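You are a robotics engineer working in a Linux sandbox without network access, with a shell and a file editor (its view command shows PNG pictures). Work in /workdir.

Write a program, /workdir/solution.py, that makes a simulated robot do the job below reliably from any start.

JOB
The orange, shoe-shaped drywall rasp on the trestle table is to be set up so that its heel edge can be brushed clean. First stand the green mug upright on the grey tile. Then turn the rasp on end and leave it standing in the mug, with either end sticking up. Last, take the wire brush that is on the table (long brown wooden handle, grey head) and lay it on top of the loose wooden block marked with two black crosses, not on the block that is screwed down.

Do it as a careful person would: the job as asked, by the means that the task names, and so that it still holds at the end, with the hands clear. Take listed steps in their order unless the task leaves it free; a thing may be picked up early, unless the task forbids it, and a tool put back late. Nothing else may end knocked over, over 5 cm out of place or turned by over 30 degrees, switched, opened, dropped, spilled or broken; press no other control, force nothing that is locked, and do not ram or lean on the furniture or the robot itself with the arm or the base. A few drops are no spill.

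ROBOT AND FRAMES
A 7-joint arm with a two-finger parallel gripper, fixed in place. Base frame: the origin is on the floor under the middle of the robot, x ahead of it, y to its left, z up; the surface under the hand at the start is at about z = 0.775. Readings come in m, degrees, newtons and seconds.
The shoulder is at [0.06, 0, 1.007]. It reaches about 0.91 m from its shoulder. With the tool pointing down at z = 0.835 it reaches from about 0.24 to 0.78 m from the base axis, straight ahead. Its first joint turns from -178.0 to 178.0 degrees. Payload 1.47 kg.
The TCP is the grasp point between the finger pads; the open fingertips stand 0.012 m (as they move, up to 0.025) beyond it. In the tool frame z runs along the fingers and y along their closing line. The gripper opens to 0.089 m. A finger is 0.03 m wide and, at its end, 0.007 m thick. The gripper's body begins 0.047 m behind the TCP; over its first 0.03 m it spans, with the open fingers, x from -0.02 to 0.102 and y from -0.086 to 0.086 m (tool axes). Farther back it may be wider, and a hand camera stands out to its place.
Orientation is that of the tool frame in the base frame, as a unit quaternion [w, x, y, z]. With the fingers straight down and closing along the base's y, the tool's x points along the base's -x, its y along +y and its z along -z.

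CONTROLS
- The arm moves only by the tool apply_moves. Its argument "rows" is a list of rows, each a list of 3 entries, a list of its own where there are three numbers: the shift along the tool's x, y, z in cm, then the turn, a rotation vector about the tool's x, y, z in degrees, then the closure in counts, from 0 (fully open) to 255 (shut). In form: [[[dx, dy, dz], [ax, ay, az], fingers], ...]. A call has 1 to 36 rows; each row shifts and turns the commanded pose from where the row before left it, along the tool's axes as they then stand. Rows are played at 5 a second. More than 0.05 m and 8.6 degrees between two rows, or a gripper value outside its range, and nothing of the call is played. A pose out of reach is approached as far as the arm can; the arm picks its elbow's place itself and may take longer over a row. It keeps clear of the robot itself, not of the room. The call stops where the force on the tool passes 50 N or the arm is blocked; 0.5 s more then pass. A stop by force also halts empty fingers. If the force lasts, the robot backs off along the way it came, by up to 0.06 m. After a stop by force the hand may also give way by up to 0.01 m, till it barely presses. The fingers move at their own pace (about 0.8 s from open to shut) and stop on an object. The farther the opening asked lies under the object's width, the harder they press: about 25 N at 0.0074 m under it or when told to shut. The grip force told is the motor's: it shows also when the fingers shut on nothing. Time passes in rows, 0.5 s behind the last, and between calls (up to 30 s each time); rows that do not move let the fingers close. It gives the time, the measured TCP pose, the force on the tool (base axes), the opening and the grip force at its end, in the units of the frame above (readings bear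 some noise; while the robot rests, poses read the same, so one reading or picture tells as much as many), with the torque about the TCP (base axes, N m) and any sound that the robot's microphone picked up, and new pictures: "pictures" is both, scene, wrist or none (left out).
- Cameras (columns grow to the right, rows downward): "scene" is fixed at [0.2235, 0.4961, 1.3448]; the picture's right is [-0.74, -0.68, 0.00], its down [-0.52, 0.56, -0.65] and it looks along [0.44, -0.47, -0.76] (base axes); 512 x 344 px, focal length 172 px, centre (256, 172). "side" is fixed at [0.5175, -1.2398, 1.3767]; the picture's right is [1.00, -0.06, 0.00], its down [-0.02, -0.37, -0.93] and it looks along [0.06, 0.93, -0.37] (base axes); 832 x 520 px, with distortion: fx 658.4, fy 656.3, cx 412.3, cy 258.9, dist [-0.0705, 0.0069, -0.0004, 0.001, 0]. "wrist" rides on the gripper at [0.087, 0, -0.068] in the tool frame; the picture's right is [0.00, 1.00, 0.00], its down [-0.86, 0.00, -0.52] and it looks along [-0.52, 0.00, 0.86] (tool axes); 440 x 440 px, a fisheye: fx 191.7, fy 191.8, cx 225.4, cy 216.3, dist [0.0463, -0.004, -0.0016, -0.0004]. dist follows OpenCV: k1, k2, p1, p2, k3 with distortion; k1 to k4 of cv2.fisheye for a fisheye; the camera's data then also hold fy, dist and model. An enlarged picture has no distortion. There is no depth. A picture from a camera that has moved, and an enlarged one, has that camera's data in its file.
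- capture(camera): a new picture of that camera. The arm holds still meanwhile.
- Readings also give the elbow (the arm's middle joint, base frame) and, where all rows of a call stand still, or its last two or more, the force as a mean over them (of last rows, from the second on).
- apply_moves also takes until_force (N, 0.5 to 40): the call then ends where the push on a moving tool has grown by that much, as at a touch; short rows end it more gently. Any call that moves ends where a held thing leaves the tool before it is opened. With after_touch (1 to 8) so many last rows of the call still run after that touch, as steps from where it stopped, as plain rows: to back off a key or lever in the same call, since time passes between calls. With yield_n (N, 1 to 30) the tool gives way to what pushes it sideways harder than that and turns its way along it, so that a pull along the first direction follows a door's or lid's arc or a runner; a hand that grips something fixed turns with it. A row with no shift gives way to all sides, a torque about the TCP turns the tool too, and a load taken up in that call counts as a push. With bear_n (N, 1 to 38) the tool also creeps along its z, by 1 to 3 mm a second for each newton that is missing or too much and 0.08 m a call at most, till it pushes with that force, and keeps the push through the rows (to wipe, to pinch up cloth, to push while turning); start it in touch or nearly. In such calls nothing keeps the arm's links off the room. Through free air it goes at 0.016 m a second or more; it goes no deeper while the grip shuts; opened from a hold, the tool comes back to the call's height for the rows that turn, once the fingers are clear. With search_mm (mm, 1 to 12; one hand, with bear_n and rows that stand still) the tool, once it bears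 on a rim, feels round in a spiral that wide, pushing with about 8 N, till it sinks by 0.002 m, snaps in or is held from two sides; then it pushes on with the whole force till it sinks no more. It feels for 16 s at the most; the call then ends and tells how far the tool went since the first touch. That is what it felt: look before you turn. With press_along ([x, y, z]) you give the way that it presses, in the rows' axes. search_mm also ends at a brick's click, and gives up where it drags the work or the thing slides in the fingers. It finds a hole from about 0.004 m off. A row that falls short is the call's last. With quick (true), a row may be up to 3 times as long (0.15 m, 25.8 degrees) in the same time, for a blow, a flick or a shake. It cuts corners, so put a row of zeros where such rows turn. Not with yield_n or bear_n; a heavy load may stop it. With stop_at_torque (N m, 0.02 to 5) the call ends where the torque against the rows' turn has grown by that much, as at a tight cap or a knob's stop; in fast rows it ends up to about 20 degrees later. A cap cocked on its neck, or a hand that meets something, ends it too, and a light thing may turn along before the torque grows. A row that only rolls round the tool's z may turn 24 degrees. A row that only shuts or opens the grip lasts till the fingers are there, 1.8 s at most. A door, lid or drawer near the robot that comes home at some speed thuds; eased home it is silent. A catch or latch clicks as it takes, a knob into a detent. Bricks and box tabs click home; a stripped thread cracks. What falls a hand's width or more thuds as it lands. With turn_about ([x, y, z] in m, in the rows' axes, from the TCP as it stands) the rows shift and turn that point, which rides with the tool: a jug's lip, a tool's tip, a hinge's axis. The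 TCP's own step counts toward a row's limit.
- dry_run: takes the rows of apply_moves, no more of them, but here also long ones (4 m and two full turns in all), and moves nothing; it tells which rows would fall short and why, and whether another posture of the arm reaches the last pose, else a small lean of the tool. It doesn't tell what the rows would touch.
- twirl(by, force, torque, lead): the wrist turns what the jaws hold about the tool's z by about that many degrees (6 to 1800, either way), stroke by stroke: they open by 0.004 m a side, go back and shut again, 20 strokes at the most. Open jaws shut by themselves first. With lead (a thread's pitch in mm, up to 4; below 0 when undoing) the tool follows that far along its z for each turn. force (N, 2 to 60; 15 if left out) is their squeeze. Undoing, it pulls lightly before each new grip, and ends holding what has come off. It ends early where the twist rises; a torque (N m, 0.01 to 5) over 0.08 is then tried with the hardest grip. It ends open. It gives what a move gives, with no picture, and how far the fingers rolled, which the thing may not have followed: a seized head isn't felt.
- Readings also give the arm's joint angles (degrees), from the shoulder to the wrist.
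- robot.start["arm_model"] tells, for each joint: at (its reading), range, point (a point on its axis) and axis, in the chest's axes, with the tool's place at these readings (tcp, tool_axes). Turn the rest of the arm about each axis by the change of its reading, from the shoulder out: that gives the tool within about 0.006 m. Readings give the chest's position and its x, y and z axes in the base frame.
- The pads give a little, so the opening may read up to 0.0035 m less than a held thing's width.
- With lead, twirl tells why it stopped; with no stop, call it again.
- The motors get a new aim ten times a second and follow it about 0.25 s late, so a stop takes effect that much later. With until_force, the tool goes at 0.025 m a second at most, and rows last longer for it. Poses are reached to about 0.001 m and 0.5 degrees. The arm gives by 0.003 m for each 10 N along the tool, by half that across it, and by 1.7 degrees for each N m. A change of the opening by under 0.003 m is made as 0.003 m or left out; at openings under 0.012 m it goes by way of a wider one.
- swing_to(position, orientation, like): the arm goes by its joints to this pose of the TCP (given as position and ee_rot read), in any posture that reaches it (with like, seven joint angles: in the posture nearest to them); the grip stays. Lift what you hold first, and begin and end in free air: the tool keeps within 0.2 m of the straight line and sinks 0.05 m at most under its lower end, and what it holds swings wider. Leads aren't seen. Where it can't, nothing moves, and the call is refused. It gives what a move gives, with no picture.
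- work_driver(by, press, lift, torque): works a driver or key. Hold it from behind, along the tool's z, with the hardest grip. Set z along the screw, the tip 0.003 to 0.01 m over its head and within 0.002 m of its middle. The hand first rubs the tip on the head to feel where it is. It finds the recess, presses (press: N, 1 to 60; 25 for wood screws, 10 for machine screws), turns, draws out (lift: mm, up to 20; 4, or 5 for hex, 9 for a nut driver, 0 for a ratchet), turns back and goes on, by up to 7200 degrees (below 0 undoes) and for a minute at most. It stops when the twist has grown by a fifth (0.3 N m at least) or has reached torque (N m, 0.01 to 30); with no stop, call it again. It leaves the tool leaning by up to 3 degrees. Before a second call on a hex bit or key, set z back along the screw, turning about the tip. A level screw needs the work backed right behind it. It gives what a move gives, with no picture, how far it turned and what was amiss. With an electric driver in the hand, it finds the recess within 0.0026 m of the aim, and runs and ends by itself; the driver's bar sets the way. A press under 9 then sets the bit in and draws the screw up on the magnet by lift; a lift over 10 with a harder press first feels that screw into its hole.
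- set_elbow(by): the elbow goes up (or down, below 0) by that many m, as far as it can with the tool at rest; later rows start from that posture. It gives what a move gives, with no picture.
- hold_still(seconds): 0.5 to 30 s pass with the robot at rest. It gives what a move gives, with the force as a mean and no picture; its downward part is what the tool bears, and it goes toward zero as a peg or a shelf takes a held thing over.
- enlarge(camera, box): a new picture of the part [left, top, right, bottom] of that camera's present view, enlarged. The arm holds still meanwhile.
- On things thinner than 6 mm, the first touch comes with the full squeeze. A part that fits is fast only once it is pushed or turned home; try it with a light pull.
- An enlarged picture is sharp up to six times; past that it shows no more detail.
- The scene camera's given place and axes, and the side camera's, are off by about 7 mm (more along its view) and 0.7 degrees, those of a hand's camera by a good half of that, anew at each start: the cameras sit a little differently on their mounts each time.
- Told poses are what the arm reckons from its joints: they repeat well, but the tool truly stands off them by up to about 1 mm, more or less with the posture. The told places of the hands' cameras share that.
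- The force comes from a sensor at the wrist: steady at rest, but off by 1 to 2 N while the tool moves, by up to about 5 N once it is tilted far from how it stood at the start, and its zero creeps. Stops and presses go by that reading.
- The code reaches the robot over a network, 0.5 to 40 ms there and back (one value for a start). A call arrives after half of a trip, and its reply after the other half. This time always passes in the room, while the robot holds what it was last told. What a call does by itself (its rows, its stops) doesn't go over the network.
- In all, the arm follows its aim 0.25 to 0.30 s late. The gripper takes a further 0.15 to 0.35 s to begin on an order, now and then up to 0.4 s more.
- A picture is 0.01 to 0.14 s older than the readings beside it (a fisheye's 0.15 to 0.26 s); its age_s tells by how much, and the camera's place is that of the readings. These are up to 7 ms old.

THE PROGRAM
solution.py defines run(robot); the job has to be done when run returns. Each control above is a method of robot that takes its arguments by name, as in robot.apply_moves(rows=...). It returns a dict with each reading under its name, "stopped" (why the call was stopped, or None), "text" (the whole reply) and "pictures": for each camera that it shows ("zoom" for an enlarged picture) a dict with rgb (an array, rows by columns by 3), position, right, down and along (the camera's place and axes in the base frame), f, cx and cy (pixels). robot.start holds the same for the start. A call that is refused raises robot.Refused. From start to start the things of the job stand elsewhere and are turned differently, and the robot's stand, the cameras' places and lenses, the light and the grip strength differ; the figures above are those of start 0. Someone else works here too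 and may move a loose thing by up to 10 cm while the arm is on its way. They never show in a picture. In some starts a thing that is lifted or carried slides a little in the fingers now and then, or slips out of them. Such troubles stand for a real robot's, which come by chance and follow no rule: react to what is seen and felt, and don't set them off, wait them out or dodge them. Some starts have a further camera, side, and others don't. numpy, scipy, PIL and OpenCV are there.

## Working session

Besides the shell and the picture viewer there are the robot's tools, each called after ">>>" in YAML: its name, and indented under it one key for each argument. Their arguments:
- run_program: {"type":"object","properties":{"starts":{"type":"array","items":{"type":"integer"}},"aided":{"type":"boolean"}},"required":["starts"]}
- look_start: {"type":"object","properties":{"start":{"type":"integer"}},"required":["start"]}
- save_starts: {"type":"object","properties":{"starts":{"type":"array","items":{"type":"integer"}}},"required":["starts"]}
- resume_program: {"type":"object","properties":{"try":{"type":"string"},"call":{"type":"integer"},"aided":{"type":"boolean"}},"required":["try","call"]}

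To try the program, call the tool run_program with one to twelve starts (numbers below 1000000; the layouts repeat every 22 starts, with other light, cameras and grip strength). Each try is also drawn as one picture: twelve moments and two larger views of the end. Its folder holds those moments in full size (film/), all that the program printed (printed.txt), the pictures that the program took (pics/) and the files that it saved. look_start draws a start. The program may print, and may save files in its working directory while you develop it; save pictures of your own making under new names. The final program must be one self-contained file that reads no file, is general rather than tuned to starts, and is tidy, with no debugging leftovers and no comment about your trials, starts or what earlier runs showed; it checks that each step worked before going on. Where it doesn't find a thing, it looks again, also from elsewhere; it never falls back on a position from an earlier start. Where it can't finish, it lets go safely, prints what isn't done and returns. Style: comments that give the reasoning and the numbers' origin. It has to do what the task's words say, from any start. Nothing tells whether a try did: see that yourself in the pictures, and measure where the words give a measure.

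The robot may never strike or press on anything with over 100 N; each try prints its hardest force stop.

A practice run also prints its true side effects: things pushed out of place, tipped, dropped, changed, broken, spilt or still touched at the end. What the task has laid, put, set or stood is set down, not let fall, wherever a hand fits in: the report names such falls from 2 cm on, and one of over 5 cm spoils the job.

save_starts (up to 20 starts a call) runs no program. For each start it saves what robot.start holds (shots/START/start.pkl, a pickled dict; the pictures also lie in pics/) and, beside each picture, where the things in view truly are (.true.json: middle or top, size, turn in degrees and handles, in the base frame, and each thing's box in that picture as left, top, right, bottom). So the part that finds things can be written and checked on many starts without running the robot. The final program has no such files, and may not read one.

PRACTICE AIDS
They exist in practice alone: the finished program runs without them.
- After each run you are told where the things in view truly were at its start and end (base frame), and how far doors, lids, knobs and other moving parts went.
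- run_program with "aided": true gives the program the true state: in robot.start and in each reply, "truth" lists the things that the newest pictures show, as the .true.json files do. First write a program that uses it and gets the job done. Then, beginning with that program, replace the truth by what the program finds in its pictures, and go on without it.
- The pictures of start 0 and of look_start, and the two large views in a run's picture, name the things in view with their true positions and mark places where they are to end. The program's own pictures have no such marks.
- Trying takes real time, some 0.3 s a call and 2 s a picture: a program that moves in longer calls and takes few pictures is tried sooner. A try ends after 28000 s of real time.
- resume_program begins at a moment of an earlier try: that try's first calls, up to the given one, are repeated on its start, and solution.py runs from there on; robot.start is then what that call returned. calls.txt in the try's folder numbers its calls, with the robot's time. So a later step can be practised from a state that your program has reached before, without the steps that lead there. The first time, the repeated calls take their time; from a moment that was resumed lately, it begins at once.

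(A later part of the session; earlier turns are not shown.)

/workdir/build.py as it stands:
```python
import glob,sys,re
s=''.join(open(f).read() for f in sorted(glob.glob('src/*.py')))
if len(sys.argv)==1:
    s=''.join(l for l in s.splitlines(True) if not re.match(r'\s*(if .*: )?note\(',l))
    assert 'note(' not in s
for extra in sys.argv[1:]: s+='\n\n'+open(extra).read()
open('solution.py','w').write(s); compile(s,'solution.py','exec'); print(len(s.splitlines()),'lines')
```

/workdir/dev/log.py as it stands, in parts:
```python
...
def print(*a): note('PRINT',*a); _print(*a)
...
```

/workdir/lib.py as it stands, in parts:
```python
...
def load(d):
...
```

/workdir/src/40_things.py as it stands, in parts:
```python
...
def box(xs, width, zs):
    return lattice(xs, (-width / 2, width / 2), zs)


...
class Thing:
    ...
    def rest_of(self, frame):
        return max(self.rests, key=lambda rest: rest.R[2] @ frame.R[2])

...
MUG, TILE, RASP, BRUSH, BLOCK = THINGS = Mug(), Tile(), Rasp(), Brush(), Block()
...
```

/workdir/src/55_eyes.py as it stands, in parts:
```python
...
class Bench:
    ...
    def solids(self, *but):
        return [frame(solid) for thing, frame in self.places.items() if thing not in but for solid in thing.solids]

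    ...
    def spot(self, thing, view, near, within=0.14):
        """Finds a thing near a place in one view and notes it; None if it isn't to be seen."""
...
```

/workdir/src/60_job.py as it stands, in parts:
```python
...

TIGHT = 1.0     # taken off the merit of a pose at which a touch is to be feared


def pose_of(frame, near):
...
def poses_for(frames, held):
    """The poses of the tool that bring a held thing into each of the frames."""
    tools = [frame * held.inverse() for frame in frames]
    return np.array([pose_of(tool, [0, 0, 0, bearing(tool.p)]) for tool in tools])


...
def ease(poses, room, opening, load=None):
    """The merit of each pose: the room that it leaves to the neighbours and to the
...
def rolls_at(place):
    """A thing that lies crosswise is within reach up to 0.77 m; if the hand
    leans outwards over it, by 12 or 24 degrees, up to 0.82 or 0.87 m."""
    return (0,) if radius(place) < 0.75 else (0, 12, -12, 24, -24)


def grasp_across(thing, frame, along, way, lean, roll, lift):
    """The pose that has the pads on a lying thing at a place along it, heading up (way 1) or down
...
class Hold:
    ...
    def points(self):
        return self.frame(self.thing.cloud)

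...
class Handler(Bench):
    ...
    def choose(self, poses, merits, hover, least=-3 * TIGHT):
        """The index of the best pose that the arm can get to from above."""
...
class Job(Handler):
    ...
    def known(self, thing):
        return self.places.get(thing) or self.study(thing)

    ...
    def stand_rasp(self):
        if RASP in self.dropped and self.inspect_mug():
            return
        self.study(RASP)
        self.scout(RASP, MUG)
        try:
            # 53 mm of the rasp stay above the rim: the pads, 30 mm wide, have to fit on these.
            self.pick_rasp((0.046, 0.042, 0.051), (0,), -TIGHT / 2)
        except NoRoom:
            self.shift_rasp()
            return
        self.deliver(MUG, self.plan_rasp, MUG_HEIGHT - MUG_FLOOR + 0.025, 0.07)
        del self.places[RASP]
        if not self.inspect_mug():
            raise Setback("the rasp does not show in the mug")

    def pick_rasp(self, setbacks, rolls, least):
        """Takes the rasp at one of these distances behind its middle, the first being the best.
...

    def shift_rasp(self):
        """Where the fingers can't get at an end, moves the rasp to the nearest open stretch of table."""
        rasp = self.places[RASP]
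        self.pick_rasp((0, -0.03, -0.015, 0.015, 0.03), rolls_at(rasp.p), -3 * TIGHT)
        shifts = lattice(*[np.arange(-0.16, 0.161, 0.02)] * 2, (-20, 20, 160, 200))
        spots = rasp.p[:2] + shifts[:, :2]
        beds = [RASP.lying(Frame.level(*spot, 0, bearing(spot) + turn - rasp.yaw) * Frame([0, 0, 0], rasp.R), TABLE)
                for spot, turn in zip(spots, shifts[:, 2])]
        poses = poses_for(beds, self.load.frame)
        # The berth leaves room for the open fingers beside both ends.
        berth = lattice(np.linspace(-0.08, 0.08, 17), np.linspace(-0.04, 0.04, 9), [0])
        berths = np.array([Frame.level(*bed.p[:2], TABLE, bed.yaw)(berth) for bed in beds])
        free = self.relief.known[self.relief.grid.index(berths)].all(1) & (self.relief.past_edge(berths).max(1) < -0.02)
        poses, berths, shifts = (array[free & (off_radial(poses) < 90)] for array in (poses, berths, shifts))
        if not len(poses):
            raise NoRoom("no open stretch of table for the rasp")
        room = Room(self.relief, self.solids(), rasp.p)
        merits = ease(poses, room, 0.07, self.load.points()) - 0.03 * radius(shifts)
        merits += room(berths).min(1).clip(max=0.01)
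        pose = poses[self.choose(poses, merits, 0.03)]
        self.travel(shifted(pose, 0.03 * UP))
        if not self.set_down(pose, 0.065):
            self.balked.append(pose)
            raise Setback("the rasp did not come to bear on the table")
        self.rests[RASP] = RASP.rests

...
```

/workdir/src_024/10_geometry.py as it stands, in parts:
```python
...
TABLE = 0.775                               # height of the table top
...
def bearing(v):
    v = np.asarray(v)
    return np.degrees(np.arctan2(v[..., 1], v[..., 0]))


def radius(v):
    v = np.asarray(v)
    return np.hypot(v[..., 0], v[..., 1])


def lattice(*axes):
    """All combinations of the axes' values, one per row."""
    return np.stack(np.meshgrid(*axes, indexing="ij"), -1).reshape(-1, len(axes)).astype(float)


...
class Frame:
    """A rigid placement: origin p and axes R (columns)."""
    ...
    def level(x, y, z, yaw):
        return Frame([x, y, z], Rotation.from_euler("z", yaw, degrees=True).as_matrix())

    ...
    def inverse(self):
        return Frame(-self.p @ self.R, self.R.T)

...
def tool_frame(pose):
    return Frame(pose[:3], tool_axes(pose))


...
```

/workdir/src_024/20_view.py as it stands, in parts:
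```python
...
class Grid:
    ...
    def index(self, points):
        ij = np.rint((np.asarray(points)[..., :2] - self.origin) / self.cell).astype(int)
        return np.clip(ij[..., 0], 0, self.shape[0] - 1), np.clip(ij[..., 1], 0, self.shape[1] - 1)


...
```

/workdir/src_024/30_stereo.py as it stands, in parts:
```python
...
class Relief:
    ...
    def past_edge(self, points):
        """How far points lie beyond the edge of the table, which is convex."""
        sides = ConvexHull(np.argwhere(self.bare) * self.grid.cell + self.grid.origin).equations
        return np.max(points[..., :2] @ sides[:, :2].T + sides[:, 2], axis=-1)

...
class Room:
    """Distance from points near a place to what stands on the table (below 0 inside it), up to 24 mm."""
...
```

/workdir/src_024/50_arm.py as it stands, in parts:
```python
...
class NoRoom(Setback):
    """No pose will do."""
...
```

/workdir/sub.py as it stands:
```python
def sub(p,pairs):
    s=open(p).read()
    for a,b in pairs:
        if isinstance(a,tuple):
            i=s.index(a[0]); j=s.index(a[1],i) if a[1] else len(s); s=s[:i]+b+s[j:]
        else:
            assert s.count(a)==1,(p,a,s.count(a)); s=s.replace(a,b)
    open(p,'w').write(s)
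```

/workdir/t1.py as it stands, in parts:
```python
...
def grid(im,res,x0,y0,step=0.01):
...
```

View /workdir/v/a.png

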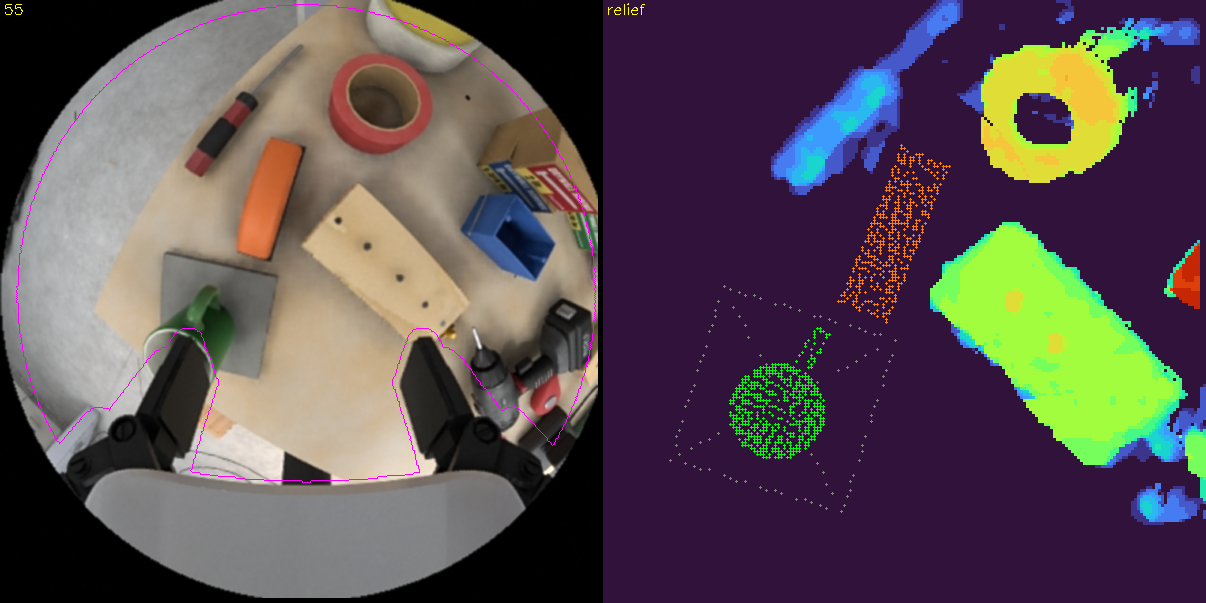

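```bash
cd /workdir; cat dev/resume.py; cat > p.py <<'EOF'
from sub import sub
sub('src/60_job.py',[(('    def shift_rasp(self):','        pose = poses[self.choose(poses, merits, 0.03)]'),
'''    def rasp_beds(self, rasp):
        """Frames for the rasp on measured table near where it lay, pointing roughly away from the robot."""
        spots = rasp.p + lattice(*[np.arange(-0.2, 0.201, 0.025)] * 2, [0])
        levels = [Frame.level(*spot[:2], TABLE, bearing(spot) + turn) for spot in spots for turn in (-45, -15, 15, 45)]
        berths = np.array([level(box((-0.08, 0, 0.08), 0.08, [0])) for level in levels])
        free = self.relief.known[self.relief.grid.index(berths)].all(1) & (self.relief.past_edge(berths).max(1) < -0.02)
        # The end that points away from the hand is to point away from the robot.
        rest = Frame.level(0, 0, 0, 180 * (self.load.frame.R[0, 0] < 0)) * RASP.rest_of(rasp)
        return [level * rest for level in itertools.compress(levels, free)]

    def shift_rasp(self):
        """Where the fingers can't get at an end, moves the rasp to the nearest place where they can."""
        rasp = self.places[RASP]
        self.pick_rasp((0, -0.03, -0.015, 0.015, 0.03), rolls_at(rasp.p), -3 * TIGHT)
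        beds, room = self.rasp_beds(rasp), Room(self.relief, self.solids(), rasp.p)
        if not beds:
            raise NoRoom("no open stretch of table for the rasp")
        poses = poses_for(beds, self.load.frame)
        merits = ease(poses, room, 0.07, self.load.points()) - 0.03 * radius([bed.p - rasp.p for bed in beds])
        ends = [tool_frame(grasp_across(RASP, beds[0], -way * END_GRIP, way, lean, 0, 0.008)[0]).inverse() * beds[0]
                for way in (1, -1) for lean in (20, 35)]
        merits += 2 * np.max([ease(poses_for(beds, held), room, 0.07) for held in ends], axis=0)
'''),
('''            # 53 mm of the rasp stay above the rim: the pads, 30 mm wide, have to fit on these.
            self.pick_rasp((0.046, 0.042, 0.051), (0,), -TIGHT / 2)''','''            self.pick_rasp((END_GRIP, END_GRIP - 0.004, END_GRIP + 0.005), (0,), -TIGHT / 2)'''),
('''TIGHT = 1.0     # taken off the merit of a pose at which a touch is to be feared
''','''TIGHT = 1.0         # taken off the merit of a pose at which a touch is to be feared
END_GRIP = 0.046    # from the rasp's middle: the pads, 30 mm wide, then fit on the 53 mm that stay above the rim
''')])
EOF
python3 p.py; grep -n "capture" runs/025_start92/calls.txt | sed -n 38,46p
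```

```text
# ---- practice only: begin from a resumed moment (hand not open, mug already on the tile)
_work=Job.work
def _w(self):
    self.arm.set_opening(OPEN); self.survey()
    T={t['name']:t for v in VIEWS for t in v['truth'] or []}
    t=T['floor tile']; self.settle_on(TILE,Frame.level(*t['centre'][:2],TABLE,t['yaw']))
    for th in (RASP,BRUSH):
        t=T[NAMES[th.name]]
        if t['tilt']>3: self.rests[th]=th.rests; self.leads[th]=[np.r_[t['centre'][:2],TABLE]]
    _work(self)
Job.work=_w
98:98 152.8 s capture
104:104 163.0 s capture
106:106 166.1 s capture
110:110 172.0 s capture
113:113 177.6 s capture
117:117 183.9 s capture
119:119 187.7 s capture
130:130 205.5 s capture
132:132 207.5 s capture
```

```bash
cd /workdir; cat > p.py <<'EOF'
from sub import sub
sub('src/60_job.py',[('''        merits += 2 * np.max([ease(poses_for(beds, held), room, 0.07) for held in ends], axis=0)
''','''        merits += 2 * np.max([ease(poses_for(beds, held), room, 0.07) for held in ends], axis=0).clip(-TIGHT / 4)
'''),('''        # The end that points away from the hand is to point away from the robot.
''','''        # Of the two ways round, the one in which the hand heads outwards.
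''')])
EOF
python3 p.py; python3 build.py dev/log.py dev/resume.py
```

```text
1642 lines
```

>>> resume_program:
  try: "025_start92"
  call: 113
  aided: true

```text
start 92: the program ran to its end; ended at 486 s after 172 calls; force stops 0; side effects: none; picture: runs/026_start92/film.png
truly, at the start (base frame, m): mug middle [0.409, -0.197, 0.822], turned -79.0 degrees; floor tile middle [0.716, 0.071, 0.779], turned -17.0 degrees; drywall rasp middle [0.898, -0.035, 0.798], turned -40.0 degrees; wire brush middle [0.139, -0.491, 0.788], turned -80.0 degrees; marked block middle [0.582, -0.681, 0.794], turned -37.0 degrees
truly, at the end (base frame, m): mug middle [0.724, 0.067, 0.831], turned -30.0 degrees; floor tile middle [0.716, 0.071, 0.779], turned -17.0 degrees; drywall rasp middle [0.709, 0.067, 0.857], turned 96.0 degrees; wire brush middle [0.583, -0.68, 0.826], turned -27.0 degrees; marked block middle [0.582, -0.681, 0.794], turned -37.0 degrees; screwdriver middle [0.972, -0.003, 0.787], turned -43.0 degrees; wire nut middle [0.626, -0.23, 0.788], turned -45.0 degrees; wire nut middle [0.675, -0.244, 0.788], turned -45.0 degrees; screw gun chuck middle [0.644, -0.295, 0.807], turned to -0.0 degrees (shut 0.0, open 360.0); seam tape roll middle [0.955, -0.148, 0.799], turned -45.0 degrees
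truly, parts that move: pack six release button turns from 0 (shut) to 12 (open) degrees: -0 at the start, -0 to -0 on the way, -0 at the end; table charger switch turns from 0 (shut) to 52 (open) degrees: -0 at the start, -0 to -0 on the way, -0 at the end; screw gun direction switch slides from 0 (shut) to 8 (open) mm: 0 at the start, 0 to 0 on the way, 0 at the end; screw gun trigger slides from 0 (shut) to 8 (open) mm: -0 at the start, -0 to -0 on the way, -0 at the end; screw gun chuck turns from 0 (shut) to 360 (open) degrees: -0 at the start, -0 to -0 on the way, -0 at the end; third cleat screw slides from 0 (shut) to 16 (open) mm: -0 at the start, -0 to -0 on the way, -0 at the end; pack five release button turns from 0 (shut) to 12 (open) degrees: -0 at the start, -0 to -0 on the way, -0 at the end; first cleat screw slides from 0 (shut) to 10 (open) mm: 0 at the start, 0 to 0 on the way, 0 at the end
```

```bash
cd /workdir; grep -E "PRINT|SHORT|LOWELBOW|orange|spot rasp|choose|touch |straighten|felt" runs/026_start92/notes.txt | cut -c1-150 | head -40; grep -E "^\[c.*choose|t=" runs/026_start92/notes.txt | cut -c1-90 | sed -n 1,14p
```

```text
[c2 v-1] SHORT swing refused [0.0232, 0.4061, 1.068, 110.0, 14.0, 0.0]
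[c52 v16] spot rasp F([897.3, 3.6, 775.0] rv[0.0, 0.0, 138.3]) 1.0000 ERR [1.3, 0.6] -0.7 tilt 0
[c60 v20] spot rasp F([899.3, 3.6, 775.0] rv[0.0, 0.0, 138.3]) 0.9306 ERR [3.3, 0.6] -0.7 tilt 0
[c72 v26] spot rasp F([897.3, 3.6, 775.0] rv[0.0, 0.0, 138.3]) 1.0000 ERR [1.3, 0.6] -0.7 tilt 0
[c72 v26] choose [0.8912, 0.0043, 0.8186, -41.6716, 30.0, 24.0] 0.0076
[c76 v27] spot rasp F([897.6, 3.9, 775.0] rv[0.0, 0.0, 139.1]) 0.9681 ERR [1.6, 0.9] 0.1 tilt 0
[c78 v28] spot rasp F([898.6, 5.9, 775.0] rv[0.0, 0.0, 138.3]) 0.7449 ERR [2.6, 2.9] -0.7 tilt 0
[c80 v28] choose [0.8674, -0.02, 0.818, -16.405, 29.858, 0.0] 0.0354
[c84 v28] touch True [0.0004, 0.0004, 0.0083, 0.0413, -0.155, 0.1783] {'stopped': "stopped in row 3: the force on the tool changed by as much as was a
[c89 v29] spot rasp F([870.3, -27.2, 775.0] rv[0.0, 0.0, 162.8]) 1.0000 ERR [0.3, -0.2] -0.2 tilt 0
[c97 v33] spot rasp F([871.0, -27.5, 775.0] rv[0.0, 0.0, 162.5]) propped ERR [1.0, -0.5] -0.5 tilt 0
[c97 v33] choose [0.8276, -0.0139, 0.8109, -17.4546, 20.0, 0.0] 0.0121
[c101 v34] spot rasp F([870.3, -27.9, 775.0] rv[0.0, 0.0, 162.8]) 1.0000 ERR [0.3, -0.9] -0.2 tilt 0
[c103 v35] spot rasp F([870.3, -27.7, 775.0] rv[0.0, 0.0, 162.7]) 0.9128 ERR [0.3, -0.7] -0.3 tilt 0
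[c105 v35] choose [0.709, 0.0579, 0.9072, -90.0, -69.8584, 0.0] 0.0220
[c110 v36] touch True [-0.0005, 0.0006, -0.0023, 0.0056, 0.299, -0.292] {'stopped': "stopped in row 8: the force on the tool changed by as much as was
[c117 v38] orange 0.3189
[c135 v47] straighten [0.0649, -0.3514, 0.9984, -79.5241, 13.9571, 0.1076] [-24.4, -60.7, -48.5, 143.6, -47.7, 74.8, 29.8]
[c147 v52] choose [0.1332, -0.4604, 0.8061, -79.3976, 46.0, 0.0] 0.0510
[c155 v54] choose [0.5543, -0.6648, 0.8435, -26.7606, 46.4201, 0.0] 0.0364
[c160 v55] touch True [0.0003, -0.0004, -0.0003, 0.1367, 0.1466, 0.1329] {'stopped': "stopped in row 8: the force on the tool changed by as much as wa
[c162 v55] straighten [0.5336, -0.6542, 0.8986, -26.6238, 46.5667, 0.1329] [94.4, -62.0, -134.2, 69.9, -20.7, 21.0, -29.6]
[c171 v58] orange 0.3281
[c72 v26] choose [0.8912, 0.0043, 0.8186, -41.6716, 30.0, 24.0] 0.0076
[c80 v28] inhand apply_moves t=301.6 d(tool)=[-1.0, 0.0, 1.0] tilt 0 vs 24 foot 0.811 w 0.
[c80 v28] choose [0.8674, -0.02, 0.818, -16.405, 29.858, 0.0] 0.0354
[c82 v28] inhand apply_moves t=305.4 d(tool)=[-2.0, 1.0, 1.0] tilt 24 vs 0 foot 0.796 w 0.
[c83 v28] inhand apply_moves t=307.5 d(tool)=[-1.0, 0.0, 1.0] tilt 23 vs 0 foot 0.775 w 0.
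[c84 v28] inhand apply_moves t=308.7 d(tool)=[-1.0, 0.0, 1.0] tilt 23 vs 0 foot 0.775 w 0.
[c97 v33] choose [0.8276, -0.0139, 0.8109, -17.4546, 20.0, 0.0] 0.0121
[c105 v35] inhand apply_moves t=342.3 d(tool)=[-1.0, -0.0, -0.0] tilt 0 vs 0 foot 0.810 w 
[c105 v35] choose [0.709, 0.0579, 0.9072, -90.0, -69.8584, 0.0] 0.0220
[c107 v35] inhand apply_moves t=349.6 d(tool)=[0.0, -0.0, 0.0] tilt 90 vs 90 foot 0.904 w 
[c109 v36] inhand apply_moves t=355.1 d(tool)=[-1.0, -2.0, -1.0] tilt 90 vs 90 foot 0.801 
[c110 v36] inhand apply_moves t=357.2 d(tool)=[-1.0, -2.0, -0.0] tilt 90 vs 90 foot 0.791 
[c147 v52] choose [0.1332, -0.4604, 0.8061, -79.3976, 46.0, 0.0] 0.0510
[c155 v54] inhand apply_moves t=448.9 d(tool)=[-1.0, 0.0, -1.0] tilt 0 vs 0 foot 0.810 w 0
```

```bash
cd /workdir; grep -h LOWELBOW runs/02[3-6]_*/notes.txt | cut -c1-130 | sort -t, -k3 | head -8; python3 - <<'EOF'
import glob,re
for d in sorted(glob.glob('runs/0[12]*_start*/notes.txt')):
    L=open(d).read().splitlines()
    if any(x in d for x in ('019','020','021','022','023')): continue
    for i,l in enumerate(L):
        if 'slipped' in l:
            ch=[x for x in L[:i] if ' choose ' in x][-2:]
            st=[x for x in L[max(0,i-4):i] if 'STOP' in x]
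            if not st: print(d[5:17],l[-45:],'no stop'); continue
            p=re.search(r'position: (\[.*?\])',st[-1]).group(1); p=eval(p)
            c=[eval(re.search(r'choose (\[.*?\])',x).group(1)) for x in ch]
            print(d[5:17],l.split('the ')[1][:5],[round(((p[0]-q[0])**2+(p[1]-q[1])**2)**.5,2) for q in c],round(p[2],2))
EOF
```

```text
[c163 v60] LOWELBOW [0.3239, -0.1371, 1.0111] [142.9, -86.5, -105.6, 52.9, -59.1, 36.2, -26.2] [0.8853, -0.045, 0.8445]
[c164 v60] LOWELBOW [0.3239, -0.1371, 1.0111] [142.9, -86.5, -105.6, 52.9, -59.1, 36.2, -26.2] [0.8854, -0.045, 0.8445]
[c162 v60] LOWELBOW [0.3241, -0.1371, 1.0151] [142.7, -85.7, -105.5, 53.4, -59.1, 36.7, -25.6] [0.8847, -0.044, 0.8517]
010_start1/n rasp  [0.15, 0.0] 0.85
010_start1/n rasp  [0.0, 0.0] 0.85
010_start10/ mug s [0.04, 0.13] 0.9
010_start6/n mug s [0.19, 0.0] 0.9
010_start7/n rasp  [0.17, 0.0] 0.85
013_start12/ rasp  [0.06, 0.1] 0.93
013_start16/ brush [0.06, 0.49] 0.88
013_start17/ rasp  [0.07, 0.07] 0.94
013_start18/ mug s [0.26, 0.28] 0.89
013_start18/ rasp  [0.17, 0.04] 1.02
013_start19/ rasp  [0.02, 0.33] 0.9
013_start19/ brush [0.12, 0.34] 0.86
013_start19/ brush [0.01, 0.0] 0.85
013_start21/ brush [0.05, 0.43] 0.86
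014_start23/ g again: the rasp slipped out of the fingers. no stop
014_start23/  again: the brush slipped out of the fingers. no stop
014_start24/ g again: the rasp slipped out of the fingers. no stop
014_start24/  again: the brush slipped out of the fingers. no stop
014_start25/ mug s [0.15, 0.39] 0.89
014_start25/ rasp  [0.18, 0.0] 0.85
014_start25/ g again: the rasp slipped out of the fingers. no stop
014_start25/  again: the brush slipped out of the fingers. no stop
014_start26/ g again: the rasp slipped out of the fingers. no stop
014_start26/  again: the brush slipped out of the fingers. no stop
014_start27/ g again: the rasp slipped out of the fingers. no stop
014_start27/  again: the brush slipped out of the fingers. no stop
014_start28/ g again: the rasp slipped out of the fingers. no stop
014_start28/ rasp  [0.05, 0.22] 0.88
014_start28/ rasp  [0.04, 0.2] 0.88
014_start28/  again: the brush slipped out of the fingers. no stop
014_start29/ mug s [0.16, 0.17] 0.89
014_start29/ g again: the rasp slipped out of the fingers. no stop
014_start29/  again: the brush slipped out of the fingers. no stop
014_start30/ g again: the rasp slipped out of the fingers. no stop
014_start30/  again: the brush slipped out of the fingers. no stop
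018_start51/ brush [0.49, 0.0] 0.84
024_start73/ rasp  [0.01, 0.16] 0.89
024_start73/ rasp  [0.17, 0.0] 0.85
024_start73/ rasp  [0.06, 0.11] 0.92
024_start81/ brush [0.06, 0.42] 0.89
024_start81/ brush [0.45, 0.0] 0.84
024_start81/ brush [0.01, 0.0] 0.84
024_start82/ brush [0.58, 0.0] 0.84
024_start82/ brush [0.1, 0.45] 0.92
024_start87/ rasp  [0.05, 0.0] 0.85
025_start89/ mug s [0.13, 0.45] 0.89
025_start93/ rasp  [0.2, 0.0] 0.85
025_start93/ rasp  [0.01, 0.0] 0.85
025_start94/ mug s [0.08, 0.12] 0.91
025_start94/ rasp  [0.3, 0.0] 0.85
025_start99/ rasp  [0.03, 0.32] 0.9
025_start99/ rasp  [0.07, 0.28] 0.93
```

```bash
cd /workdir; python3 build.py dev/log.py
```

```text
1629 lines
```

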